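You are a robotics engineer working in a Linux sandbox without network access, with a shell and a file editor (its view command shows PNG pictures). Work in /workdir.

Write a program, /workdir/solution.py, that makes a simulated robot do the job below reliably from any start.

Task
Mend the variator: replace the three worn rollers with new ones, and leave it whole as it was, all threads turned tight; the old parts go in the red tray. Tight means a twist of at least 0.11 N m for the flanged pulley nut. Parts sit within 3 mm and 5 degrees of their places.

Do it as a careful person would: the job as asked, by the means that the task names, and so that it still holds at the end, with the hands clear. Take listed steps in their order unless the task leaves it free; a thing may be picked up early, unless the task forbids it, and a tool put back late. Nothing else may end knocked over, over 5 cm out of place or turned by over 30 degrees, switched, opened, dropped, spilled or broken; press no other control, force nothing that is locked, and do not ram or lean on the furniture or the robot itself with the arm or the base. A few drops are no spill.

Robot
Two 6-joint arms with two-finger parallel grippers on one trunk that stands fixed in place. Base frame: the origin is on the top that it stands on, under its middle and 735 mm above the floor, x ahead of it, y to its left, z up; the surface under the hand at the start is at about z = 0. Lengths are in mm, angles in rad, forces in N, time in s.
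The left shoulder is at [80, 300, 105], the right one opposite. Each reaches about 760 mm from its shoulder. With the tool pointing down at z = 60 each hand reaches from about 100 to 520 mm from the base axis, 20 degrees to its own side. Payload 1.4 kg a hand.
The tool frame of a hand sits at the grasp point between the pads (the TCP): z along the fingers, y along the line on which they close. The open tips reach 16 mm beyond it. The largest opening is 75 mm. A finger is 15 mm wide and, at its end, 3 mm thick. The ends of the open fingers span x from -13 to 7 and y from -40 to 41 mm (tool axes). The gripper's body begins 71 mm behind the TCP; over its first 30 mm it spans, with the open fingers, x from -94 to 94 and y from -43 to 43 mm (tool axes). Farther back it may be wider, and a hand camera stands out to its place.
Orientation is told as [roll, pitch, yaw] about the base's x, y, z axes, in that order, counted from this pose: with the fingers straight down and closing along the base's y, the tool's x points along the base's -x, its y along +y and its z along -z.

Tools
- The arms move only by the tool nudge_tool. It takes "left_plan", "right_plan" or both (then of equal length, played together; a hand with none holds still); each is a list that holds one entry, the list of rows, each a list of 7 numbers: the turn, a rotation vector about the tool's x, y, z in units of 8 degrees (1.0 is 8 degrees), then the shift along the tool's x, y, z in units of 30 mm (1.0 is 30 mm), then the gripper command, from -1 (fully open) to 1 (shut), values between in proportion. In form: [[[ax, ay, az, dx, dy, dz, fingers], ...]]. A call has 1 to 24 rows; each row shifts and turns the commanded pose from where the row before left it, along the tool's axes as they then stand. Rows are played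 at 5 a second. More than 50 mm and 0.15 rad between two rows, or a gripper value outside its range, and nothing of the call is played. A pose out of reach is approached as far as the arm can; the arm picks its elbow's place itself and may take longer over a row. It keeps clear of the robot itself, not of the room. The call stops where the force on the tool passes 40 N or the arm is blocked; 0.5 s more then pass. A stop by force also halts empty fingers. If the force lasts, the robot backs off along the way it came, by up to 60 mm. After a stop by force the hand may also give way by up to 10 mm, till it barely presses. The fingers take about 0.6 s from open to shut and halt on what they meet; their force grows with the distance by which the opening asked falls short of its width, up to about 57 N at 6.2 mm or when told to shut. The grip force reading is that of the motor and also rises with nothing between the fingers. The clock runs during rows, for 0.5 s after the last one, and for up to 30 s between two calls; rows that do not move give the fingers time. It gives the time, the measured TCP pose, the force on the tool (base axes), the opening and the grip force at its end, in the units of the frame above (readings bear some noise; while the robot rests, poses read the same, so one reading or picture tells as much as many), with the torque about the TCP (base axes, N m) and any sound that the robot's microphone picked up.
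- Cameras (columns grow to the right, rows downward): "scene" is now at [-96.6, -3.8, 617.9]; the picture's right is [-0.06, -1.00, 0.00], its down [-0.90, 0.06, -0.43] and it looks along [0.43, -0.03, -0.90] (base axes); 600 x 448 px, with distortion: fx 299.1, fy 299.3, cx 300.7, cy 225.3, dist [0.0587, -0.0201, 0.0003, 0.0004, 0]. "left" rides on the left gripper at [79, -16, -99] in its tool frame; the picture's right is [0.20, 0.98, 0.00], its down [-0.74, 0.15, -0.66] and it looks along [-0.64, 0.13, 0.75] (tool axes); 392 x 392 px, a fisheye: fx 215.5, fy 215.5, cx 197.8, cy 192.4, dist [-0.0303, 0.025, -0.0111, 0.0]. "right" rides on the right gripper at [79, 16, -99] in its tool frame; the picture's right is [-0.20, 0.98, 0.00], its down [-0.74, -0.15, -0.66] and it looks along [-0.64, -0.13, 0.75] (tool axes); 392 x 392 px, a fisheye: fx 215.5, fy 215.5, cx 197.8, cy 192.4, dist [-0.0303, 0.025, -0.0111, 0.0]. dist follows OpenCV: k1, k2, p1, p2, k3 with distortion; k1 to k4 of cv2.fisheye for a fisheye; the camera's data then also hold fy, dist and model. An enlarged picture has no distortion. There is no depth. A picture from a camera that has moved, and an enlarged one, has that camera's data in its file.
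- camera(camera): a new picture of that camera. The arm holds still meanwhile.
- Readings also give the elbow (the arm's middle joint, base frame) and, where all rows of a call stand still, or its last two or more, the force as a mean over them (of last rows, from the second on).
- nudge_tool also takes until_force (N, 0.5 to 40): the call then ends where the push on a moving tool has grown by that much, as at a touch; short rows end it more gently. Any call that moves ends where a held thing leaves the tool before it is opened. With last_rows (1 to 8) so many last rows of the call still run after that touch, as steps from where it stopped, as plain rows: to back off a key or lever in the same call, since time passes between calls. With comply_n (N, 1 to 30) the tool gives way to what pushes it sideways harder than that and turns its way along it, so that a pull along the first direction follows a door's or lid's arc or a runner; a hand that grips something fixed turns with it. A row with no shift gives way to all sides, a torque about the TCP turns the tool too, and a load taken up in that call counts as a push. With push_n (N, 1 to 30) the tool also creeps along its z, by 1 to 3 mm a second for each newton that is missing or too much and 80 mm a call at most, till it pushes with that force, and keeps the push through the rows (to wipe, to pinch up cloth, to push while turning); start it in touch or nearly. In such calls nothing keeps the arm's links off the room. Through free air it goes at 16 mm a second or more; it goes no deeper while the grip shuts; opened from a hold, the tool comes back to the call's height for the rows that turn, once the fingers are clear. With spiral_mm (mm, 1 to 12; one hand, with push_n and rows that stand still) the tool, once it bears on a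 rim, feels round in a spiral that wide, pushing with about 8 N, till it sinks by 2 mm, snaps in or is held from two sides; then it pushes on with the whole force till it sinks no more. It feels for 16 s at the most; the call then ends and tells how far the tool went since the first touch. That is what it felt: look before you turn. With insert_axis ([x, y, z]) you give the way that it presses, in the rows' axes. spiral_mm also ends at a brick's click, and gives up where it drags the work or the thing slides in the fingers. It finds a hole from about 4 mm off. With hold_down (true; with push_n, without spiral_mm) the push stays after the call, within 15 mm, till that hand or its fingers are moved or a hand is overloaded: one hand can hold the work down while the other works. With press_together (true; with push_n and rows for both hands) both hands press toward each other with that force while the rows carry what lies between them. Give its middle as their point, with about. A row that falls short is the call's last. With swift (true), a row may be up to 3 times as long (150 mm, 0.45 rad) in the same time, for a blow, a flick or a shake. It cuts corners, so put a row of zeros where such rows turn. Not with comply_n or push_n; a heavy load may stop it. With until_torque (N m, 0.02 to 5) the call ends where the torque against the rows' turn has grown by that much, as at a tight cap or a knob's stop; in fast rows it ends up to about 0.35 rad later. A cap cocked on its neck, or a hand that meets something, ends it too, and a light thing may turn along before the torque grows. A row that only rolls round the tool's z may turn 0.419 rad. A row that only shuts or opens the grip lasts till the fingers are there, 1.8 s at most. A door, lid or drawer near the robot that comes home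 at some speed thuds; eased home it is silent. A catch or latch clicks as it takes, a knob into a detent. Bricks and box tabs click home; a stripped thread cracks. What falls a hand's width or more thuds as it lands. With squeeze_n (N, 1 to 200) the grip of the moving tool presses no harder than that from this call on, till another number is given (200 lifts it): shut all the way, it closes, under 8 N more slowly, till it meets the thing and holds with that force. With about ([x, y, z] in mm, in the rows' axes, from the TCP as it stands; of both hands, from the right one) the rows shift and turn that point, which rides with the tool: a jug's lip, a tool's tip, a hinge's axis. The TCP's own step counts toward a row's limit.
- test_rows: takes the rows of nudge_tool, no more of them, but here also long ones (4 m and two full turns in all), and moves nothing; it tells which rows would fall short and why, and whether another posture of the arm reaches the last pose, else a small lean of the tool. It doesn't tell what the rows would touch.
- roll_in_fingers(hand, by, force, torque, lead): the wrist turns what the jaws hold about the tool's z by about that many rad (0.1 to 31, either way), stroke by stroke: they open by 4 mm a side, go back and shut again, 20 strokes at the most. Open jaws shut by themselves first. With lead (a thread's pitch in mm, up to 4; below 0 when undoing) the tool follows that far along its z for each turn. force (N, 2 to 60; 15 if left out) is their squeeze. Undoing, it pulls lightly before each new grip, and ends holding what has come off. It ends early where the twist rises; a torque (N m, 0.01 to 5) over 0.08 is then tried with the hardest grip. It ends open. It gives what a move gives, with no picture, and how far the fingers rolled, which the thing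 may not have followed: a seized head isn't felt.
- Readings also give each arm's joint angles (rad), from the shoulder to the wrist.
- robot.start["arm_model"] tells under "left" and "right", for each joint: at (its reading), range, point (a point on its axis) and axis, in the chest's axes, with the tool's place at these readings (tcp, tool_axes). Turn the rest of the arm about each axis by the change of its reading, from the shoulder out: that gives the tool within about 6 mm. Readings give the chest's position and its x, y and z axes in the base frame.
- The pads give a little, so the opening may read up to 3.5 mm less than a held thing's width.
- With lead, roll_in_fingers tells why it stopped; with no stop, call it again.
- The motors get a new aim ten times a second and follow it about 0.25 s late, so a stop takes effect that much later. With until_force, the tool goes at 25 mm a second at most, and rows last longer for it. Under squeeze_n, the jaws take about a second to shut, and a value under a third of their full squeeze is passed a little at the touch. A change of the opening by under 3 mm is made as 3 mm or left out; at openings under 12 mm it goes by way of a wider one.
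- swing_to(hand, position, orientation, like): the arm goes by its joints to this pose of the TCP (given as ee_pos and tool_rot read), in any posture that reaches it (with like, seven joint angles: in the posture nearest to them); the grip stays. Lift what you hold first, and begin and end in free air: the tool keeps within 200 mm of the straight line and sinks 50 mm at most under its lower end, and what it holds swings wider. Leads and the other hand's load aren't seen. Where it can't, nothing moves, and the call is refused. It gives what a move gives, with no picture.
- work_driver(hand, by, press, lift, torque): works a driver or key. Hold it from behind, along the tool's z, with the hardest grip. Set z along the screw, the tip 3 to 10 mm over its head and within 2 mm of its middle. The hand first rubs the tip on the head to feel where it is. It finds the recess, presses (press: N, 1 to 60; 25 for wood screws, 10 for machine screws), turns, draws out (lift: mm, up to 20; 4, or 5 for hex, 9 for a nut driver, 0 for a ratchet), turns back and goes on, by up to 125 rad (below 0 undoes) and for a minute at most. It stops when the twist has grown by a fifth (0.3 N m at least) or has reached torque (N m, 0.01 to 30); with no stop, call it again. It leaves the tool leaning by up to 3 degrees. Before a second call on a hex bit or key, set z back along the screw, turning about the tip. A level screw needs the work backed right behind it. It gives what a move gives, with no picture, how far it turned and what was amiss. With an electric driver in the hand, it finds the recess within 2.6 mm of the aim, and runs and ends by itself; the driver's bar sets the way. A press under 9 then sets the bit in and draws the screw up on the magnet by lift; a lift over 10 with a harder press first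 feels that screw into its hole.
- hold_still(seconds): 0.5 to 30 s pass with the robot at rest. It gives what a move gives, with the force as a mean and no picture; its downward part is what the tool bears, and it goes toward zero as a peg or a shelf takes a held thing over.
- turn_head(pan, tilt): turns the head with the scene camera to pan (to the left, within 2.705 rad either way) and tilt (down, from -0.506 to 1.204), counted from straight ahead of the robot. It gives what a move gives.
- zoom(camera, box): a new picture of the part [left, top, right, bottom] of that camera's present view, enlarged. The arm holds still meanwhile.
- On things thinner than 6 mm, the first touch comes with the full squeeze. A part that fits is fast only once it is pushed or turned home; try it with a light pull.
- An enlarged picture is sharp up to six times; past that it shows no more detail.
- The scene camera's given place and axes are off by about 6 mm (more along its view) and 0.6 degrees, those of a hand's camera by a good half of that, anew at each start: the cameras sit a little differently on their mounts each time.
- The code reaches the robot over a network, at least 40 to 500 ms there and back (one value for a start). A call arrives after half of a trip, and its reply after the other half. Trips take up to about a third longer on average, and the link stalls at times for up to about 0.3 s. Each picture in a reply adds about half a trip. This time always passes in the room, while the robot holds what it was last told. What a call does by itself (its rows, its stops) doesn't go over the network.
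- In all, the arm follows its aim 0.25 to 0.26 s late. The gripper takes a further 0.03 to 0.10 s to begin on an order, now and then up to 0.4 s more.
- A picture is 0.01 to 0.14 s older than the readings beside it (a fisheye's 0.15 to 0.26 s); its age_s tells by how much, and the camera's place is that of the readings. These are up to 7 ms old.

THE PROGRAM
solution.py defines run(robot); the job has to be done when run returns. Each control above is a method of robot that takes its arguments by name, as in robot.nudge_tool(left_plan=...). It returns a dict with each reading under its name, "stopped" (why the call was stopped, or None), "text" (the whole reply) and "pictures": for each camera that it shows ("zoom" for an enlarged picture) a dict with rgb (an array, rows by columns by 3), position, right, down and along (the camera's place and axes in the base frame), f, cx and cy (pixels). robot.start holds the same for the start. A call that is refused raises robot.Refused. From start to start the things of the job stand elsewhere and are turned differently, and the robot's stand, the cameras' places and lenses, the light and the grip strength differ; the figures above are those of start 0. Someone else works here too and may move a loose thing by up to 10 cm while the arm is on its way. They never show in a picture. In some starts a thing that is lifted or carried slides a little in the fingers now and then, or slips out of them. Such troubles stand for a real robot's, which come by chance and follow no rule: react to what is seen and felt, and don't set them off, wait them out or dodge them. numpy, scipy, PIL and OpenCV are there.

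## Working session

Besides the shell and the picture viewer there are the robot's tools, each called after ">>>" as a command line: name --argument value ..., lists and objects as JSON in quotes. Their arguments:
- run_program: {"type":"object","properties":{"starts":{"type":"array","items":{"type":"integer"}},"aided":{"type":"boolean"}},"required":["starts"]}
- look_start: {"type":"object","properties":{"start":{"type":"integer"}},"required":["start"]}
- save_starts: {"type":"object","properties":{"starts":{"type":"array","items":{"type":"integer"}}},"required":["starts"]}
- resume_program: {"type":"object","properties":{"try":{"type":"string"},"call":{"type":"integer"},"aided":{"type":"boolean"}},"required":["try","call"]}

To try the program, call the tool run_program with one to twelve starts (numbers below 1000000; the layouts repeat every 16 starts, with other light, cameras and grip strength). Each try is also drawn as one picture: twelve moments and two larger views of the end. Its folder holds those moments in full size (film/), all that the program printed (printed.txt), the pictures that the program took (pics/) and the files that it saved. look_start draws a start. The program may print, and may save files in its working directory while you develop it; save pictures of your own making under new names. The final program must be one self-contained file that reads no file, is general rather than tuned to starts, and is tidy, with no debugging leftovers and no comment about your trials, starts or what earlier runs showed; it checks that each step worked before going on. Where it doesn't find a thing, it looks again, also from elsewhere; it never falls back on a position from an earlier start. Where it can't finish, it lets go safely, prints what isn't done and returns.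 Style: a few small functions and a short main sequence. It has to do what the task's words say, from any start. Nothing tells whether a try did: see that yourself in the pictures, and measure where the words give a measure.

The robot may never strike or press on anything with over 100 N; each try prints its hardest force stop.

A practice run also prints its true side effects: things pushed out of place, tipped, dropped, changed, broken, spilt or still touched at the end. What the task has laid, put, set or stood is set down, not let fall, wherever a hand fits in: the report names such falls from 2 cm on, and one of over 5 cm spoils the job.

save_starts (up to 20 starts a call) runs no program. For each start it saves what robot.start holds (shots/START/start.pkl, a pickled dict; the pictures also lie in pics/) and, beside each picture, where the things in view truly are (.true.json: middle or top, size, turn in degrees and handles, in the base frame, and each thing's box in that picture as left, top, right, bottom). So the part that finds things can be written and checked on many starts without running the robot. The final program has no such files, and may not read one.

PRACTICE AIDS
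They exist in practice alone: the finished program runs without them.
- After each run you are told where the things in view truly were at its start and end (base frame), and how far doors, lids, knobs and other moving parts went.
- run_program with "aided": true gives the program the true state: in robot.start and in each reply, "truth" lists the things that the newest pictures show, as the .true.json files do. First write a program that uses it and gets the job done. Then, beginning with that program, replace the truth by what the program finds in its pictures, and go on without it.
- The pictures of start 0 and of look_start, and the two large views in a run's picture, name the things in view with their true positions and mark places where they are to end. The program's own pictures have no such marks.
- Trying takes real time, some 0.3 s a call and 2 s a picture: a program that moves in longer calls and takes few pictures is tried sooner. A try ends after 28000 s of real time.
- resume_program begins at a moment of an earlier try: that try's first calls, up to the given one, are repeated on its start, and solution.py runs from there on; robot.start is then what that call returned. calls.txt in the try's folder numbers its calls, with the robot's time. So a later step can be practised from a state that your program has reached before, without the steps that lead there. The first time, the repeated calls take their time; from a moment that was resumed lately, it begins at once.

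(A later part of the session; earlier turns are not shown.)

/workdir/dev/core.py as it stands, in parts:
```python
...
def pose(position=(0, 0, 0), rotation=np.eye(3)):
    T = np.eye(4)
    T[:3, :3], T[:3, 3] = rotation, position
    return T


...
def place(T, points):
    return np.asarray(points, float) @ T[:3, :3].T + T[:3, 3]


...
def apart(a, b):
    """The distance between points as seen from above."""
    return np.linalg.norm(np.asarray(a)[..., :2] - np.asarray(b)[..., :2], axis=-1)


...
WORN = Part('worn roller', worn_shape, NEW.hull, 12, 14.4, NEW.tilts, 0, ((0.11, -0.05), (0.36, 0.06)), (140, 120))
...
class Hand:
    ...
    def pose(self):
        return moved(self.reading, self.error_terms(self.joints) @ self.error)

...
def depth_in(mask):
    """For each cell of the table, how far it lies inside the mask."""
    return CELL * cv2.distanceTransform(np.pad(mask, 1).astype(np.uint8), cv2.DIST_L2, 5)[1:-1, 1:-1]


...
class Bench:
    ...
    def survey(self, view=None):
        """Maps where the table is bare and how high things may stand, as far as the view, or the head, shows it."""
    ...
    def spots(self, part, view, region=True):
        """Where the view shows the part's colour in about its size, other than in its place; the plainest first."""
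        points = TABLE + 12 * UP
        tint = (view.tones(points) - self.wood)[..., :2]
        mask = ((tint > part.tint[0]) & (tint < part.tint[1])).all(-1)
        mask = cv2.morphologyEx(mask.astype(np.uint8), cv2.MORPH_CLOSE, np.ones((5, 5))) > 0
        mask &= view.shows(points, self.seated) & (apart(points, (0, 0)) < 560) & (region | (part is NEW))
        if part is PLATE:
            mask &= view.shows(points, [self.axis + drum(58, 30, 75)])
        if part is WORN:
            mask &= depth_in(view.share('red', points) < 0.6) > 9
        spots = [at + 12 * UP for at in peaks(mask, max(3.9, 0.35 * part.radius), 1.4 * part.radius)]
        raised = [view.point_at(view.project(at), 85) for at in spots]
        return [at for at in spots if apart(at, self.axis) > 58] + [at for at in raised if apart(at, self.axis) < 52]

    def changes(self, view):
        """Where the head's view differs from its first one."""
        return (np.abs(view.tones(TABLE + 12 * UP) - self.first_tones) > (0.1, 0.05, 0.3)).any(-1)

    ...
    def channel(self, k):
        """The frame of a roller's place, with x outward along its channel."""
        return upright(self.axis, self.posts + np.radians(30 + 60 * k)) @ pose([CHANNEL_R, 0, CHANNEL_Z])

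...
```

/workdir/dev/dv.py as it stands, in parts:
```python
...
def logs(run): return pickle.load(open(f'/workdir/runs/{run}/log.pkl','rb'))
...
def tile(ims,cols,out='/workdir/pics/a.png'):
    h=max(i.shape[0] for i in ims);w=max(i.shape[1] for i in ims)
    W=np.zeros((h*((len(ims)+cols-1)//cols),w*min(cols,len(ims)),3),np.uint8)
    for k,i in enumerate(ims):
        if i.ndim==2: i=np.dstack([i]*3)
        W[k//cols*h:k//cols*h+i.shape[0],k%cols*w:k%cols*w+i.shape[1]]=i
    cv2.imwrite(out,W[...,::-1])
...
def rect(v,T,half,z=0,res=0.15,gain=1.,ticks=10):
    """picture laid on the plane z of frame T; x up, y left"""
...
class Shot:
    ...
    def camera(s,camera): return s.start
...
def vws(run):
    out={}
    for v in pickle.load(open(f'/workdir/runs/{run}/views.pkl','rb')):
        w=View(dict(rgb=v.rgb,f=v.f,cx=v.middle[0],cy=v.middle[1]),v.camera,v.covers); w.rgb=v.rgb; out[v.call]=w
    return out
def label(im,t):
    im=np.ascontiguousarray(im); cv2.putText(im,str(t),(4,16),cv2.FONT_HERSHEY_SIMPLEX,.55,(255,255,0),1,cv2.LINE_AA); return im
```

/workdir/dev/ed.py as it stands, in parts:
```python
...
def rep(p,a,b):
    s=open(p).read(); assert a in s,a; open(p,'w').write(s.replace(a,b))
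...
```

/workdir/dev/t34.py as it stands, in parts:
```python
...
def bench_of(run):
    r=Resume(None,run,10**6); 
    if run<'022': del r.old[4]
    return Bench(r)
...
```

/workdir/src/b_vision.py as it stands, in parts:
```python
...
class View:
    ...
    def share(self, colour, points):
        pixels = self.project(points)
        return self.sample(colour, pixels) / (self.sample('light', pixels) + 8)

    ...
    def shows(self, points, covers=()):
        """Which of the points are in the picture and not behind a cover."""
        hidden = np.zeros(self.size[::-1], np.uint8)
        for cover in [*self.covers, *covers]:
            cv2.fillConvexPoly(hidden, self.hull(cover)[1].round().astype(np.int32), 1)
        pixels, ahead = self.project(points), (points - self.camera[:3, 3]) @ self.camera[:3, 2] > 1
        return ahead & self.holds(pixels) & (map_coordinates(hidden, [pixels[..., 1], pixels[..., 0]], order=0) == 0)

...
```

```bash
cd /workdir && cat src/f_job.py src/g_main.py; cat dev/devsol.py; cat dev/dv.py
```

```text
# ---------------------------------------------------------------- the rollers
# Each step of the job is one try: it looks first, tells if the step is done, and else does the next piece of it.

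def read_channels(bench):
    """Which of the six channels the head sees with a 'new' roller, a 'worn' one or 'none'; None if they are covered."""
    view, channels, before = bench.close_view(), dict(new=[], worn=[], none=[]), bench.posts

    def best(shape, angles):
        return max(angles, key=lambda angle: view.scores(shape, upright(bench.axis, angle), gap=1.5)[0])

    walls = best(RIBS, np.radians(np.arange(0, 60, 0.4)))
    bench.posts += wrap(best(POSTS, (walls, walls + np.pi / 3)) - before, 2 * np.pi / 3)
    for k in range(6):
        points = place(bench.channel(k), grid(np.arange(-5, 6), np.arange(-5, 6), [7]))
        shown = view.shows(points, [bench.axis + part[0] for part in SHAFT])
        green, blue = (np.median(view.share(colour, points[shown | ~shown.any()])) for colour in ('green', 'blue'))
        channels['new' if green > 0.25 else 'worn' if blue < bench.wood[0] + 0.37 else 'none'].append(k)
    if not channels['new']:
        bench.posts = before
        return None
    bench.seated = [place(bench.channel(k) @ LYING, 1.3 * NEW.hull) for k in channels['new'] + channels['worn']]
    return channels


def open_channels(bench):
    channels = read_channels(bench)
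    if not channels:
        raise Mishap('the channels were not seen')
    return channels


def channel_grip(bench, hand, k):
    """The best pose, in the channel's frame, in which this hand can hold a roller by its ends there, or None."""
    frame, ways = bench.channel(k), []
    shut, wide = hand_points(15, 6), hand_points(22, 6)
    for pitch, flip in grid(np.radians(np.arange(-28, 29, 4)), (0, np.pi)):
        grip = hand_pose((0, 0, 0), flip, pitch, short=2 + 5 * abs(np.tan(pitch)))
        room = min(bench.clearance(place(frame @ grip, shut)), 1.5 + bench.clearance(place(frame @ grip, wide)), 3.5)
        ways.append((2 * abs(pitch) - room, grip))
    for cost, grip in sorted(ways, key=lambda way: way[0]):
        if cost < 0 and hand.reaches(frame @ grip, moved(frame @ grip, 24 * UP), slack=0.05):
            return grip
    return None


def ways_in(bench, hands, channels):
    """The pairs of a hand and a channel that it can work in."""
    ways = [(hand, k) for hand in hands for k in channels if channel_grip(bench, hand, k) is not None]
    if not ways:
        raise Mishap('a channel is out of reach')
    return ways


def enter_channel(bench, hand, k):
    """Brings the fingers, with or without a roller, down into the channel. Tells whether they got there."""
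    grip = channel_grip(bench, hand, k)
    if grip is None:
        raise Mishap('a channel is out of reach')
    hand.travel(bench.channel(k) @ pose([6, 0, 32]) @ grip)
    if hand.part:
        hand.measure_held()
        grip = moved(grip, [1, 0, 0] - (grip @ hand.held)[:3, 3])
        grip = moved(grip, max(0, 1 - place(grip, hand_points(15))[:, 2].min()) * UP)
    for height, near in ((22, 2), (14.5, 0.8)):
        T, _, met = bench.sight(hand).find(RIBS, [upright(bench.axis, bench.posts)], spread(*[0.2] * 3, 1e-3, 1e-3, 0.08))
        bench.posts += wrap(heading(T[:3, 0]) - bench.posts) * (met > 0.4)
        hand.go(bench.channel(k) @ pose(height * UP) @ grip, near)
    return hand.lower(bench.channel(k) @ grip)


def leave_channel(bench, hand, k):
    hand.lift(16, 6)
    hand.follow([hand.pose, hand.leaned(moved(hand.pose, 16 * UP + 6 * bench.channel(k)[:3, 0]))], 8)


def lay_in_tray(bench, hand, tray):
    """Lays the carried roller down in the tray, which the head saw at this point."""
    upper, ways = hand_points(32, 25), []
    for rank, spot in enumerate(tray_spots(look_down(bench, hand, hand_pose(tray, hand.bearing(tray))))):
        for pitch, angle in grid(np.arange(-0.6, 0.45, 0.1), (0, 0.7, -0.7, 1.4, -1.4)):
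            G = hand_pose(spot + 15 * UP, hand.bearing(spot) + angle, pitch, short=2)
            cramped = max(0, 165 - apart(place(G, -60 * UP), hand.pivots[0])) / 30 + bench.crowding(place(G, upper)) / 10
            ways.append((cramped + abs(pitch) + 0.1 * abs(angle) + 0.1 * rank, G))
    for _, G in sorted(ways, key=lambda way: way[0]):
        if bench.clearance(place(G, upper)) > 9 and hand.allows(G):
            break
    else:
        raise Mishap('the tray is out of reach')
    hand.travel(moved(G, 35 * UP))
    hand.go(G)
    hand.open_to(hand.load + 12)
    bench.binned += 1
    hand.lift(40, 15)


def take_out_worn_rollers(bench):
    worn = open_channels(bench)['worn']
    if not worn and bench.binned >= 3:
        return True
    tray = tray_spots(bench.overview)[0]
    hands = sorted(bench.hands, key=lambda hand: apart(hand.pivots[0], tray))
    bench.takers = hands[:1]
    if len(worn) + bench.binned < 3:
        T = seek(bench, WORN)
        if T is None:
            bench.binned += 1
            return print('A worn roller that slipped is not on the table; it may not be in the tray.')
        hand = pick(bench, WORN, T)
    else:
        hand, k = ways_in(bench, hands, worn)[0]
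        bench.use(hand).open_to(22)
        enter_channel(bench, hand, k)
        hand.take(WORN.width)
        hand.carry(WORN, bench.channel(k) @ LYING, hand.pose)
        leave_channel(bench, hand, k)
    return lay_in_tray(bench, hand, tray) if hand in bench.takers else set_aside(bench, hand)


def put_in_new_rollers(bench):
    channels = open_channels(bench)
    if len(channels['new']) == 6:
        return True
    ways = dict(reversed(ways_in(bench, bench.hands, channels['none'])))
    bench.takers = list(ways)
    if hand := fetch(bench, NEW):
        for _ in range(3):
            if enter_channel(bench, hand, ways[hand]):
                hand.open_to(22)
                return leave_channel(bench, hand, ways[hand])
            leave_channel(bench, hand, ways[hand])
        raise Mishap('a new roller does not go into its channel')
    return False


# ---------------------------------------------------------------- the ramp plate and the nut

def on_shaft(bench, part, *heights):
    """The part's pose on the shaft, at about one of these heights, as the hand above it sees it; or None."""
    bench.sight(bench.main)
    guesses = [T for height in heights for T in turns_of(part, upright(bench.axis + height * UP))]
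    return bench.main.spot(part, guesses, spread(0.5, 0.5, 1.5, 0.01, 0.01, 0.06))


def look_at_shaft(bench, part):
    """Brings the open hand over the shaft and gives the pose of the part on it, or None."""
    hand = bench.use(bench.main)
    hand.open_to(part.width + SPARE)
    hand.travel(hand_pose(bench.axis + (NUT_Z + 26) * UP, hand.bearing(bench.axis) - 1.35))
    return on_shaft(bench, part, *(NUT_Z if part is NUT else PLATE_Z) + np.arange(0, 13, 4))


def put_over_shaft(bench, seat, entry):
    """Lowers the carried part over the shaft, from the entry's height to its seat."""
    hand = bench.main

    def at(height):
        return moved(seat, (height - seat[2, 3]) * UP) @ np.linalg.inv(hand.held)

    hand.travel(at(SHAFT_Z + 8))
    for _ in range(4):
        hand.measure_held()
        for height, near in ((entry + 7, 1.5), (entry + 4, 0.7)):
            bench.sight(hand)
            hand.go(at(height), near)
        if hand.lower(at(seat[2, 3])):
            hand.part = None
            return
        hand.lift(entry + 8 - (hand.pose @ hand.held)[2, 3])
    raise Mishap(f'the {hand.part.name} does not go over the shaft')


def lift_plate(bench, plate):
    """Takes the plate off the shaft by its hub and sets it aside."""
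    hand = bench.main
    ways = [hand_pose(bench.axis + (plate[2, 3] + HUB_GRIP) * UP, hand.bearing(bench.axis) + angle) for angle in (-1.4, 1.4)]
    G = max(ways, key=lambda G: min(0.1, hand.solve(moved(G, 32 * UP))[1]))
    hand.travel(moved(G, 32 * UP))
    for height in (12, 0):
        bench.sight(hand)
        hand.go(moved(G, height * UP), 1.2)
    hand.take(PLATE.width)
    hand.carry(PLATE, plate, hand.pose)
    hand.lift(PLATE_Z + 32 - plate[2, 3], 4)
    set_aside(bench, hand)


def take_off_plate(bench):
    plate = None if read_channels(bench) else look_at_shaft(bench, PLATE)
    if plate is None:
        return clear_away(bench, PLATE)
    bench.turn = heading(plate[:3, 0])
    return lift_plate(bench, plate)


def put_on_plate(bench):
    hand, bench.takers = bench.main, [bench.main]
    plate = None if read_channels(bench) else look_at_shaft(bench, PLATE)
    if plate is not None:
        return plate[2, 3] < PLATE_Z + 2.5 or lift_plate(bench, plate)
    if fetch(bench, PLATE):
        off = wrap(bench.posts - bench.turn, PLATE.period)
        seats = [upright(bench.axis + PLATE_Z * UP, bench.turn + off + k * PLATE.period) for k in (0, 1, -1)]
        seat = max(seats, key=lambda seat: min(0, hand.solve(moved(seat, 32 * UP) @ np.linalg.inv(hand.held))[1]))
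        put_over_shaft(bench, seat, SHAFT_Z - 10)
        if abs(off) > 0.035:
            hand.follow([hand.pose, moved(hand.pose, np.r_[np.zeros(5), -off])], swing=0.03)
            bench.posts -= off
        hand.open_to(PLATE.width + SPARE)
    return False


def nut_grip(bench, height, yaw):
    return hand_pose(bench.axis + (height + NUT_GRIP) * UP, yaw)


def grip_nut(bench, nut, way):
    """Turns the open hand back round the nut and grips two flats. Gives the hand's yaw."""
    hand = bench.main
    middle = hand.bearing(bench.axis)
    now = middle + wrap(heading(hand.pose[:3, 1]) - np.pi / 2 - middle)
    first = middle - 1.35 * way
    first += wrap(heading(nut[:3, 0]) - first, NUT.period)
    level = hand.pose[2, 3] - TIP - NUT_GRIP
    level = level if level > nut[2, 3] + 5 else nut[2, 3]
    count = int(abs(first - now) / 0.137) + 2
    hand.follow([hand.pose] + [nut_grip(bench, level, yaw) for yaw in np.linspace(now, first, count)[1:]])
    hand.go(nut_grip(bench, nut[2, 3], first), 1.2)
    hand.take(NUT.width)
    return first


def turn_nut(bench, nut, first, way, **options):
    """Turns the gripped nut as far as the wrist goes, up (way 1) or down (-1). Gives its pose and why it stopped."""
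    hand, lead = bench.main, PITCH / (2 * np.pi)
    by = hand.bearing(bench.axis) + way * np.pi / 2 - first
    angles = np.linspace(0, by, int(abs(by) / 0.137) + 2)
    stopped = hand.follow([nut_grip(bench, nut[2, 3] + lead * angle, first + angle) for angle in angles], **options)
    by += wrap(heading(hand.pose[:3, 1]) - np.pi / 2 - first - by)
    return upright(nut[:3, 3] + lead * by * UP, first + by), stopped


def comes_off(hand, nut):
    """Pulls lightly at the gripped nut, and lifts it off if it follows."""
    before = hand.pose
    hand.lift(5)
    if hand.pose[2, 3] < before[2, 3] + 2.5:
        hand.follow([moved(before, 5 * UP), before])
        return False
    hand.carry(NUT, nut, before)
    hand.lift(20, 5)
    return True


def resists(hand):
    """Twists the gripped nut on in small steps and tells whether it bears TIGHT."""
    for _ in range(5):
        hand.play([pose(), upright((0, 0, 0), 0.04)])
        if hand.tell('ft_torque')[2] > TIGHT:
            return True
    return False


def take_off_nut(bench):
    hand, nut = bench.main, look_at_shaft(bench, NUT)
    if nut is None:
        return clear_away(bench, NUT)
    for stroke in range(24):
        nut, _ = turn_nut(bench, nut, grip_nut(bench, nut, 1), 1)
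        if nut[2, 3] > THREAD_Z - 1 and comes_off(hand, nut):
            return set_aside(bench, hand)
        hand.open_to(NUT.width + SPARE)
        if stroke % 4 == 0 and (nut := on_shaft(bench, NUT, nut[2, 3])) is None:
            break
    raise Mishap('the nut has not come off')


def start_nut(bench):
    """Sets the nut on the shaft and gives it a first half turn."""
    if hand := fetch(bench, NUT):
        first = hand.bearing(bench.axis) + np.pi / 2
        yaw = heading((hand_pose((0, 0, 0), first) @ hand.held)[:3, 0])
        put_over_shaft(bench, upright(bench.axis + THREAD_Z * UP, yaw), SHAFT_Z)
        turn_nut(bench, hand.pose @ hand.held, first, -1, until_torque=0.25)
        hand.open_to(NUT.width + SPARE)


def screw_on_nut(bench):
    hand, nut = bench.main, look_at_shaft(bench, NUT)
    if nut is None:
        return start_nut(bench)
    if bench.tight:
        if nut[2, 3] > NUT_Z + 3:
            raise Trouble('the nut is stuck above its seat')
        return True
    for stroke in range(24):
        near = nut[2, 3] < NUT_Z + 1.5
        nut, stopped = turn_nut(bench, nut, grip_nut(bench, nut, -1), -1, swing=0.05 if near else 0.138, until_torque=0.25)
        bench.tight = bool(stopped) and resists(hand)
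        hand.open_to(NUT.width + SPARE)
        if bench.tight:
            return False
        if (stroke % 4 == 3 or near or stopped) and (nut := on_shaft(bench, NUT, nut[2, 3])) is None:
            break
    raise Mishap('the nut has not got tight')


# ---------------------------------------------------------------- the job

STEPS = [(take_off_nut, 'take the nut off'), (take_off_plate, 'take the ramp plate off'),
         (take_out_worn_rollers, 'lay the worn rollers in the tray'), (put_in_new_rollers, 'put the new rollers in'),
         (put_on_plate, 'put the ramp plate on'), (screw_on_nut, 'screw the nut tight')]


def persist(bench, step):
    """Tries the step, with free hands each time, till it is seen to be done."""
    mishaps = 0
    for _ in range(20):
        try:
            free_hands(bench)
            bench.survey()
            if step(bench):
                return
        except (Mishap, bench.robot.Refused, ValueError) as mishap:
            print(f'A try failed: {mishap}.')
            mishaps += 1
            if mishaps == 7:
                break
    raise Trouble('too many tries failed')


def run(robot):
    bench, left = None, list(STEPS)
    try:
        bench = Bench(robot)
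        while left:
            persist(bench, left[0][0])
            left.pop(0)
        print('The variator is mended.')
    except (Trouble, robot.Refused) as trouble:
        print(f'Stopped: {trouble}. Not done: {", ".join(words for _, words in left)}.')
    for _ in range(3 if bench else 0):
        with suppress(Mishap, robot.Refused, ValueError):
            free_hands(bench)
import sys; sys.path.insert(0,'/workdir/dev')
import dv
def run(robot):
    dv.dev_run(robot)
"""dev helpers on top of core"""
from core import *
import pickle
np.set_printoptions(precision=2,suppress=True,linewidth=200)
def logs(run): return pickle.load(open(f'/workdir/runs/{run}/log.pkl','rb'))
def readpose(r,side): return pose(r[side+'_ee_pos'],Rotation.from_euler('xyz',r[side+'_tool_rot']).as_matrix()@DOWN)
def zooms(run):
    last=None
    for i,(n,kw,r) in enumerate(logs(run)):
        if 'left_ee_pos' in r: last=r
        if n=='zoom': yield i,kw,r['pictures']['zoom'],last
def overlay(rgb,v,items,sc=2,gain=1.):
    im=cv2.resize(np.clip(rgb*float(gain),0,255).astype(np.uint8),None,fx=sc,fy=sc,interpolation=cv2.INTER_CUBIC)
    k=0
    for shape,T in items:
        for P,n,c,s in v.outline(shape,T):
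            col=[(255,0,0),(0,255,255),(255,255,0),(255,0,255)][k%4]; k+=1
            for u in (v.project(P)+.5)*sc-.5: cv2.circle(im,(int(round(u[0]*4)),int(round(u[1]*4))),4,col,-1,cv2.LINE_AA,2)
    return im
def tile(ims,cols,out='/workdir/pics/a.png'):
    h=max(i.shape[0] for i in ims);w=max(i.shape[1] for i in ims)
    W=np.zeros((h*((len(ims)+cols-1)//cols),w*min(cols,len(ims)),3),np.uint8)
    for k,i in enumerate(ims):
        if i.ndim==2: i=np.dstack([i]*3)
        W[k//cols*h:k//cols*h+i.shape[0],k%cols*w:k%cols*w+i.shape[1]]=i
    cv2.imwrite(out,W[...,::-1])
def six(s): return np.r_[s[:3],np.degrees(s[3:])]
class Rec:
    def __init__(s,robot): s._r=robot; s.start=robot.start; s.Refused=robot.Refused; s.log=[('start',{},robot.start)]
    def __getattr__(s,n):
        f=getattr(s._r,n)
        def g(**kw):
            r=f(**kw); s.log.append((n,kw,r)); return r
        return g
    def save(s): pickle.dump(s.log,open('log.pkl','wb'))
LOG=[]
def say(*a):
    if not LOG: LOG.append(open('dbg.txt','w'))
    print(*a,file=LOG[0],flush=True)
def show(h,tag='',ref=None):
    r=h.reply; T=h.pose; tip=place(T,[0,0,TIP])-(0 if ref is None else ref[:3,3])
    say(tag,'t',r['time'],'tip',tip,'rpy',np.degrees(Rotation.from_matrix(T[:3,:3]@DOWN).as_euler('xyz')),'F',h.tell('ft_force'),'T',h.tell('ft_torque'),'w',h.opening,h.tell('grip_force'),'q4,6',h.joints[[3,5]],r['stopped'] or '')
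def truth(r,name): return [t for t in r['truth'] if name in t['name']]
def extra(r):
    return [l for l in r['text'].split('\n') if not l.startswith(('left_','right_','chest','head pan','time','left joints','right joints','truth'))]
class Resume(Rec):
    """answers the first n calls from an earlier log, then goes live"""
    def __init__(s,robot,run,n):
        s._r=robot; s.Refused=getattr(robot,'Refused',ValueError); s.old=logs(run); s.start=s.old[0][2]; s.log=[s.old[0]]; s.n=n
    def __getattr__(s,n):
        def g(**kw):
            i=len(s.log)
            if i<=s.n:
                m,k,r=s.old[i]; assert m==n,(i,m,n); kw=k
            else: r=getattr(s._r,n)(**kw)
            s.log.append((n,kw,r)); return r
        return g
def views(run):
    out={}
    for v in pickle.load(open(f'/workdir/runs/{run}/views.pkl','rb')):
        w=View(dict(rgb=v.rgb,f=v.f,cx=v.middle[0],cy=v.middle[1]),v.camera,v.covers); w.rgb=v.rgb; out[v.call]=w
    return out
def rect(v,T,half,z=0,res=0.15,gain=1.,ticks=10):
    """picture laid on the plane z of frame T; x up, y left"""
    n=int(2*half/res); a=half-np.arange(n)*res
    X,Y=np.meshgrid(a,a,indexing='ij'); u=v.project(place(T,np.dstack([X,Y,X*0+z]))).astype(np.float32)
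    im=np.clip(cv2.remap(v.rgb,u[...,0],u[...,1],cv2.INTER_CUBIC)*float(gain),0,255).astype(np.uint8)
    if ticks:
        for x in np.arange(-(half//ticks)*ticks,half,ticks):
            for y in np.arange(-(half//ticks)*ticks,half,ticks): cv2.circle(im,(int(round((half-y)/res)),int(round((half-x)/res))),1,(255,0,0) if x and y else (0,255,255),-1)
    return im
class Shot:
    """a saved start as a robot whose zooms are cut from the one scene picture"""
    def __init__(s,k):
        import json,glob
        s.start=pickle.load(open(f'/workdir/shots/{k}/start.pkl','rb')); s.Refused=ValueError
        tr=json.load(open(glob.glob(f'/workdir/shots/{k}/pics/*scene.true.json')[0])); s.truth=tr if isinstance(tr,list) else tr['things']
    def camera(s,camera): return s.start
    def zoom(s,camera,box):
        p=s.start['pictures'][camera]; K=np.array([[p['f'],0,p['cx']],[0,p['fy'],p['cy']],[0,0,1]]); z=600/(box[2]-box[0])
        N=np.array([[p['f']*z,0,(p['cx']-box[0]+.5)*z-.5],[0,p['f']*z,(p['cy']-box[1]+.5)*z-.5],[0,0,1]])
        m=cv2.initUndistortRectifyMap(K,np.array(p['dist'],float),None,N,(600,448),cv2.CV_32FC1)
        return dict(pictures=dict(zoom=dict(p,rgb=cv2.remap(p['rgb'],*m,cv2.INTER_CUBIC),f=N[0,0],cx=N[0,2],cy=N[1,2])))
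import core,traceback,time as _time
VIEWS=[]
def trace(robot):
    """logs what the hands do; keeps all views"""
    H=core.Hand
    def wrapm(cls,name,after):
        old=getattr(cls,name)
        def f(s,*a,**k):
            try: r=old(s,*a,**k)
            except core.Mishap as e: say('   !!',name,e); raise
            after(s,r,a,k); return r
        setattr(cls,name,f)
    n=lambda: len(robot.log)-1
    def state(h):
        T=h.pose; return f"#{n()} t{h.reply['time']:.0f} {h.side[0]} tip{place(T,[0,0,TIP]).round(1)} rpy{np.degrees(Rotation.from_matrix(T[:3,:3]@DOWN).as_euler('xyz')).round(1)} F{h.tell('ft_force').round(0)} Tz{h.tell('ft_torque')[2]} w{h.opening} {h.reply['stopped'] or ''}"
    c0=H.call
    def call(s,name,**k):
        try: return c0(s,name,**k)
        finally:
            snd=[l for l in s.reply['text'].split('\n') if 'sound' in l.lower() or 'heard' in l.lower()]
            say('     ',state(s),len(list(k.values())[0][0]) if name=='nudge_tool' else name,{a:b for a,b in k.items() if 'plan' not in a} or '',snd or '')
    H.call=call
    wrapm(H,'go',lambda s,r,a,k: say('    go',k or '',a[1:] or '','miss',six(s.miss)))
    f0=core.View.find; MET=[0]
    def find(s,*a,**k):
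        r=f0(s,*a,**k); MET[0]=r[2]; return r
    core.View.find=find
    wrapm(H,'spot',lambda s,r,a,k: say(f'    spot {a[0].name} #{n()} met {MET[0]:.2f}',*(['None'] if r is None else ['at',r[:3,3].round(1),'z',r[:3,2],'yaw %.1f'%np.degrees(heading(r[:3,0])),'shift',six(step_to(a[1][0],r)).round(1)])))
    wrapm(H,'measure_held',lambda s,r,a,k: say('    held',s.held[:3,3],'z',s.held[:3,2]))
    wrapm(core.Bench,'spots',lambda s,r,a,k: say(f'    spots {a[0].name} #{n()}',[p.round().astype(int).tolist() for p in r]))
    i1=core.identify
    def identify(view,part,at):
        r=i1(view,part,at); say(f'    identify {part.name} #{view.call} at',at.round(),*(['None'] if r is None else ['->',r[:3,3].round(1),'z',r[:3,2]])); return r
    core.identify=identify
    s0=H.sight
    def sight(s,*a,**k):
        b=s.pose; r=s0(s,*a,**k); say(f'    sight #{n()} met {MET[0]:.2f} jump',six(step_to(b@pose([0,0,TIP]),s.pose@pose([0,0,TIP])))); return r
    H.sight=sight
    wrapm(H,'lower',lambda s,r,a,k: say('    lower',r,'miss',six(s.miss)))
    wrapm(H,'take',lambda s,r,a,k:0)
    i0=core.View.__init__
    def init(s,picture,camera,covers=()):
        i0(s,picture,camera,covers); s.rgb=picture['rgb']; s.call=n(); VIEWS.append(s); [v.__dict__.pop('colours',0) for v in VIEWS[:-5]]
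    core.View.__init__=init
    import types; S0=list(core.STEPS)
    for name,f in list(vars(core).items()):
        if isinstance(f,types.FunctionType) and (f.__code__.co_varnames[:1]==('bench',) or name in('comes_off','resists')) and name not in('nut_grip','channel_grip','persist','holds','fit_for_work','open_channels','found','likely_places','visit','resting_places'):
            def g(*a,_f=f,_n=name,**k):
                say(f'> {_n}',*[x.name for x in a if isinstance(x,core.Part)],f'#{n()}')
                try: r=_f(*a,**k)
                except Exception as e:
                    if _n in [f.__name__ for f,_ in S0]+['free_hands']: say('!!!',_n,repr(e),'' if isinstance(e,core.Mishap) else traceback.format_exc())
                    raise
                if _n=='read_channels': say('  =',r,'posts',np.degrees(a[0].posts).round(1),'wood',a[0].wood)
                elif _n=='grips': say('  =',len(r),[(h.side[0],w,np.degrees(Rotation.from_matrix(G[:3,:3]@DOWN).as_euler('xyz')).round().tolist()) for h,G,w in r[:3]])
                elif isinstance(r,np.ndarray) and r.shape==(4,4): say(f'  {_n} =',r[:3,3],'z',r[:3,2],'yaw %.1f'%np.degrees(heading(r[:3,0])))
                elif isinstance(r,(bool,np.bool_)): say(f'  {_n} = {r}')
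                return r
            setattr(core,name,g)
    core.STEPS[:]=[(getattr(core,f.__name__),w) for f,w in core.STEPS]
def slim(r):
    r=dict(r); r.pop('text',0) if 0 else 0; return r
def finish(robot):
    robot.save(); say('cpu',_time.process_time())
    import shutil; shutil.copy(core.__file__,'core.py')
    for v in VIEWS: v.__dict__.pop('colours',0)
    pickle.dump(VIEWS,open('views.pkl','wb'))
def dev_run(robot,go=None,resume=None):
    robot=Resume(robot,*resume) if resume else Rec(robot); trace(robot)
    try: (go or core.run)(robot)
    except Exception: say(traceback.format_exc()); print(traceback.format_exc()[-600:])
    finally: finish(robot)
def vws(run):
    out={}
    for v in pickle.load(open(f'/workdir/runs/{run}/views.pkl','rb')):
        w=View(dict(rgb=v.rgb,f=v.f,cx=v.middle[0],cy=v.middle[1]),v.camera,v.covers); w.rgb=v.rgb; out[v.call]=w
    return out
def label(im,t):
    im=np.ascontiguousarray(im); cv2.putText(im,str(t),(4,16),cv2.FONT_HERSHEY_SIMPLEX,.55,(255,255,0),1,cv2.LINE_AA); return im
```

```bash
cd /workdir && cat dev/t34.py; cat dev/t32.py; cat dev/build.py dev/ed.py dev/sv.py
```

```text
# spots + identify on recorded views against truth
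from dv import *
import glob,collections,sys,time
def bench_of(run):
    r=Resume(None,run,10**6); 
    if run<'022': del r.old[4]
    return Bench(r)
P={'worn roller':WORN,'flanged pulley nut':NUT,'dark ramp plate':PLATE,'green roller':NEW}
if __name__=='__main__':
  R=collections.defaultdict(lambda:[0,0,0,0])
  for run in sorted(glob.glob('/workdir/runs/021*')):
    run=run.split('/')[-1]; L=logs(run); b=bench_of(run); V=vws(run)
    tv=[t['centre'] for t in L[0][2]['truth'] if t['name']=='finned sheave'][0]; off=(b.axis-tv)*[1,1,0]
    txt=open(f'/workdir/runs/{run}/dbg.txt').read()
    import re
    seat={int(m[1])+1:(eval(m[2]),np.radians(float(m[3]))) for m in re.finditer(r'> read_channels #(\d+)\n  = (\{.*\}) posts (\S+)',txt)}
    for k,v in V.items():
        head=v.rgb.shape[1]==600
        nxt=seat.get(k+1) or seat.get(k)
        if nxt: b.posts=nxt[1]; b.seated=[place(b.channel(j)@LYING,1.3*NEW.hull) for j in nxt[0]['new']+nxt[0]['worn']]
        if k<6 or (head and v.f>900) or (not head and (v.camera[2,3]<235 or v.f>420 or apart(v.camera[:3,3],b.axis)<110)): continue
        b.survey(v)
        for nm,part in P.items():
            tr=[np.array(t['centre'])+off for t in L[k][2]['truth'] if t['name']==nm and 'centre' in t and t['centre'][2]<21 and not(part is WORN and t['centre'][2]>13)]
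            tr=[c for c in tr if v.shows(c+drum(10,0)).all()]
            s=b.spots(part,v,b.changes(v) if head else depth_in(b.open)>10); r=R[part.name,'head' if head else 'hand']
            r[0]+=1; r[1]+=len(tr); hit=sum(any(apart(p,c)<8+part.radius/2 for p in s) for c in tr); r[2]+=hit
            if hit<len(tr) and head: print('miss',run,k,nm,[c.round() for c in tr],[p.round() for p in s])
            r[3]+=sum(all(apart(p,c)>1.5*part.radius for c in tr) for p in s)
  for k,v in sorted(R.items()): print(k,'views, present, hit, false',v)
# maps from head and hand views of recorded runs
from dv import *
import re,sys
def bench_of(run):
    r=Resume(None,run,10**6); b=Bench(r); return b
def mp(b):
    h=b.heights; im=np.dstack([np.clip(h*3,0,255),np.where(b.bare,110,0),np.where(h==18,200,0)]).astype(np.uint8)
    return np.ascontiguousarray(im[::-1,::-1])
if __name__=='__main__':
    ims=[]
    for run in sys.argv[1:]:
        b=bench_of(run); V=vws(run); ims.append(label(mp(b),run))
        wide=[k for k,v in V.items() if v.rgb.shape[1]==392 and v.f<200 and v.camera[2,3]>200]
        pass
        for k in wide[-1:]:
            b.survey(V[k]); ims.append(label(mp(b),k)); ims.append(rect(V[k],pose([280,0,0]),420,0,2,1.3,0)[70:350])
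    tile(ims,3)
import glob
src=''.join(open(f).read() for f in sorted(glob.glob('/workdir/src/[a-z]_*.py')))
open('/workdir/dev/core.py','w').write(src)
import os; os.chdir('/workdir')
def sub(p,a,b,new):
    s=open(p).read(); i=s.index(a); j=s.index(b,i) if b else len(s); open(p,'w').write(s[:i]+new+s[j:])
def rep(p,a,b):
    s=open(p).read(); assert a in s,a; open(p,'w').write(s.replace(a,b))
A,B,C,D,E,F,G=sorted(__import__('glob').glob('src/[a-g]_*.py'))
"""sv.py RUN cols call...: shows views (nearest at or after the call)"""
from dv import *
import sys,glob,os
if os.path.exists('/workdir/pics/a.png'): os.remove('/workdir/pics/a.png')
run=sorted(glob.glob(f'/workdir/runs/{sys.argv[1]}*'))[0].split('/')[-1]; V=vws(run)
if len(sys.argv)<3: print(list(V)); sys.exit()
cs=[min([k for k in V if k>=int(c)] or [max(V)]) for c in sys.argv[3:]]
tile([label(np.clip(V[c].rgb*min(2.,230/np.percentile(V[c].rgb,99)),0,255).astype(np.uint8),c) for c in cs],int(sys.argv[2]))
```

```bash
cd /workdir/dev && cat > t35.py <<'EOF'
# where are the false worn spots
from t34 import *
import re
ims=[]
for run in sorted(glob.glob('/workdir/runs/021*')):
    run=run.split('/')[-1]; L=logs(run); b=bench_of(run); V=vws(run)
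    txt=open(f'/workdir/runs/{run}/dbg.txt').read()
    seat={int(m[1])+1:(eval(m[2]),np.radians(float(m[3]))) for m in re.finditer(r'> read_channels #(\d+)\n  = (\{.*\}) posts (\S+)',txt)}
    seen=[]
    for k,v in V.items():
        head=v.rgb.shape[1]==600
        nxt=seat.get(k+1) or seat.get(k)
        if nxt: b.posts=nxt[1]; b.seated=[place(b.channel(j)@LYING,1.3*NEW.hull) for j in nxt[0]['new']+nxt[0]['worn']]
        if k<6 or (head and v.f>900) or (not head and (v.camera[2,3]<235 or v.f>420 or apart(v.camera[:3,3],b.axis)<110)): continue
        b.survey(v)
        if not nxt and head: continue
        for p in b.spots(WORN,v,b.changes(v) if head else depth_in(b.open)>10):
            if any(apart(p,q)<15 and h==head for q,h in seen): continue
            seen.append((p,head))
            ims.append(label(rect(v,pose(p*[1,1,0]),40,p[2],0.5,1.3,0),f'{run[9:]} {k} {"H" if head else "h"}'))
print(len(ims)); tile(ims[:60],10)
EOF
python3 t35.py 2>&1 | tail -5
```

```text
79
```

View /workdir/pics/a.png

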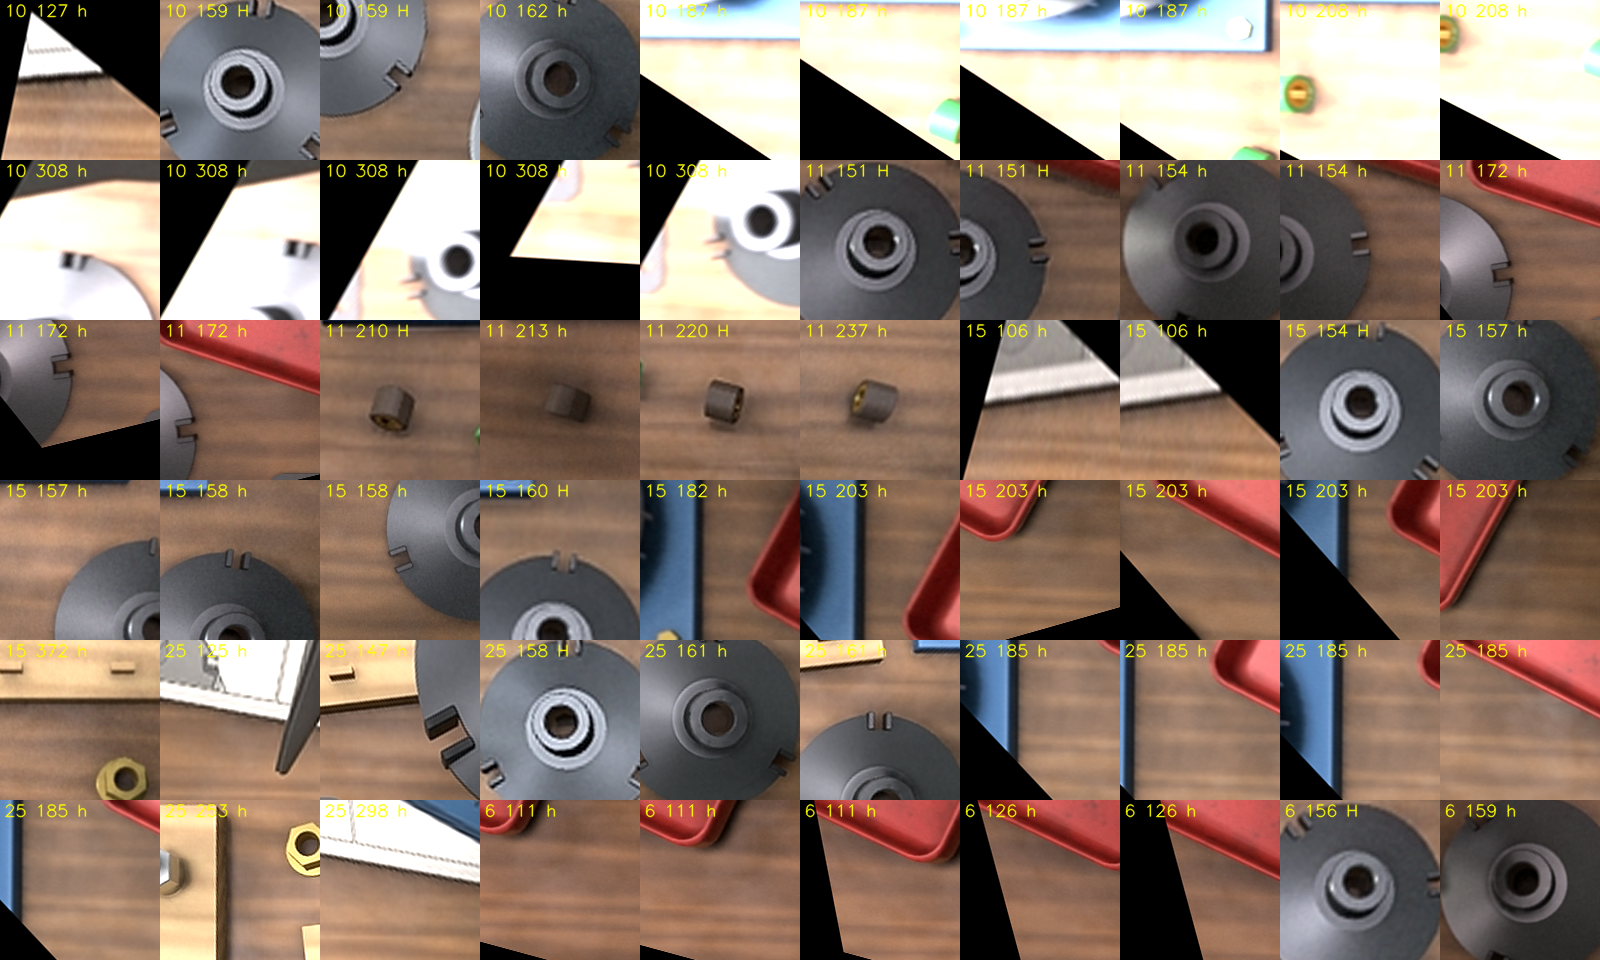

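```bash
cd /workdir && python3 - <<'EOF'
import sys; sys.path.insert(0,'dev')
from ed import *
rep(D,"""            mask &= depth_in(view.share('red', points) < 0.6) > 9
""","""            others = [place(T, 1.15 * other.hull) for other, T in self.laid.items() if other is not WORN]
            mask &= view.shows(points, others) & (depth_in(view.share('red', points) < 0.6) > 9)
""")
EOF
python3 dev/build.py && cp dev/devsol.py solution.py
```

```text
(no output)
```

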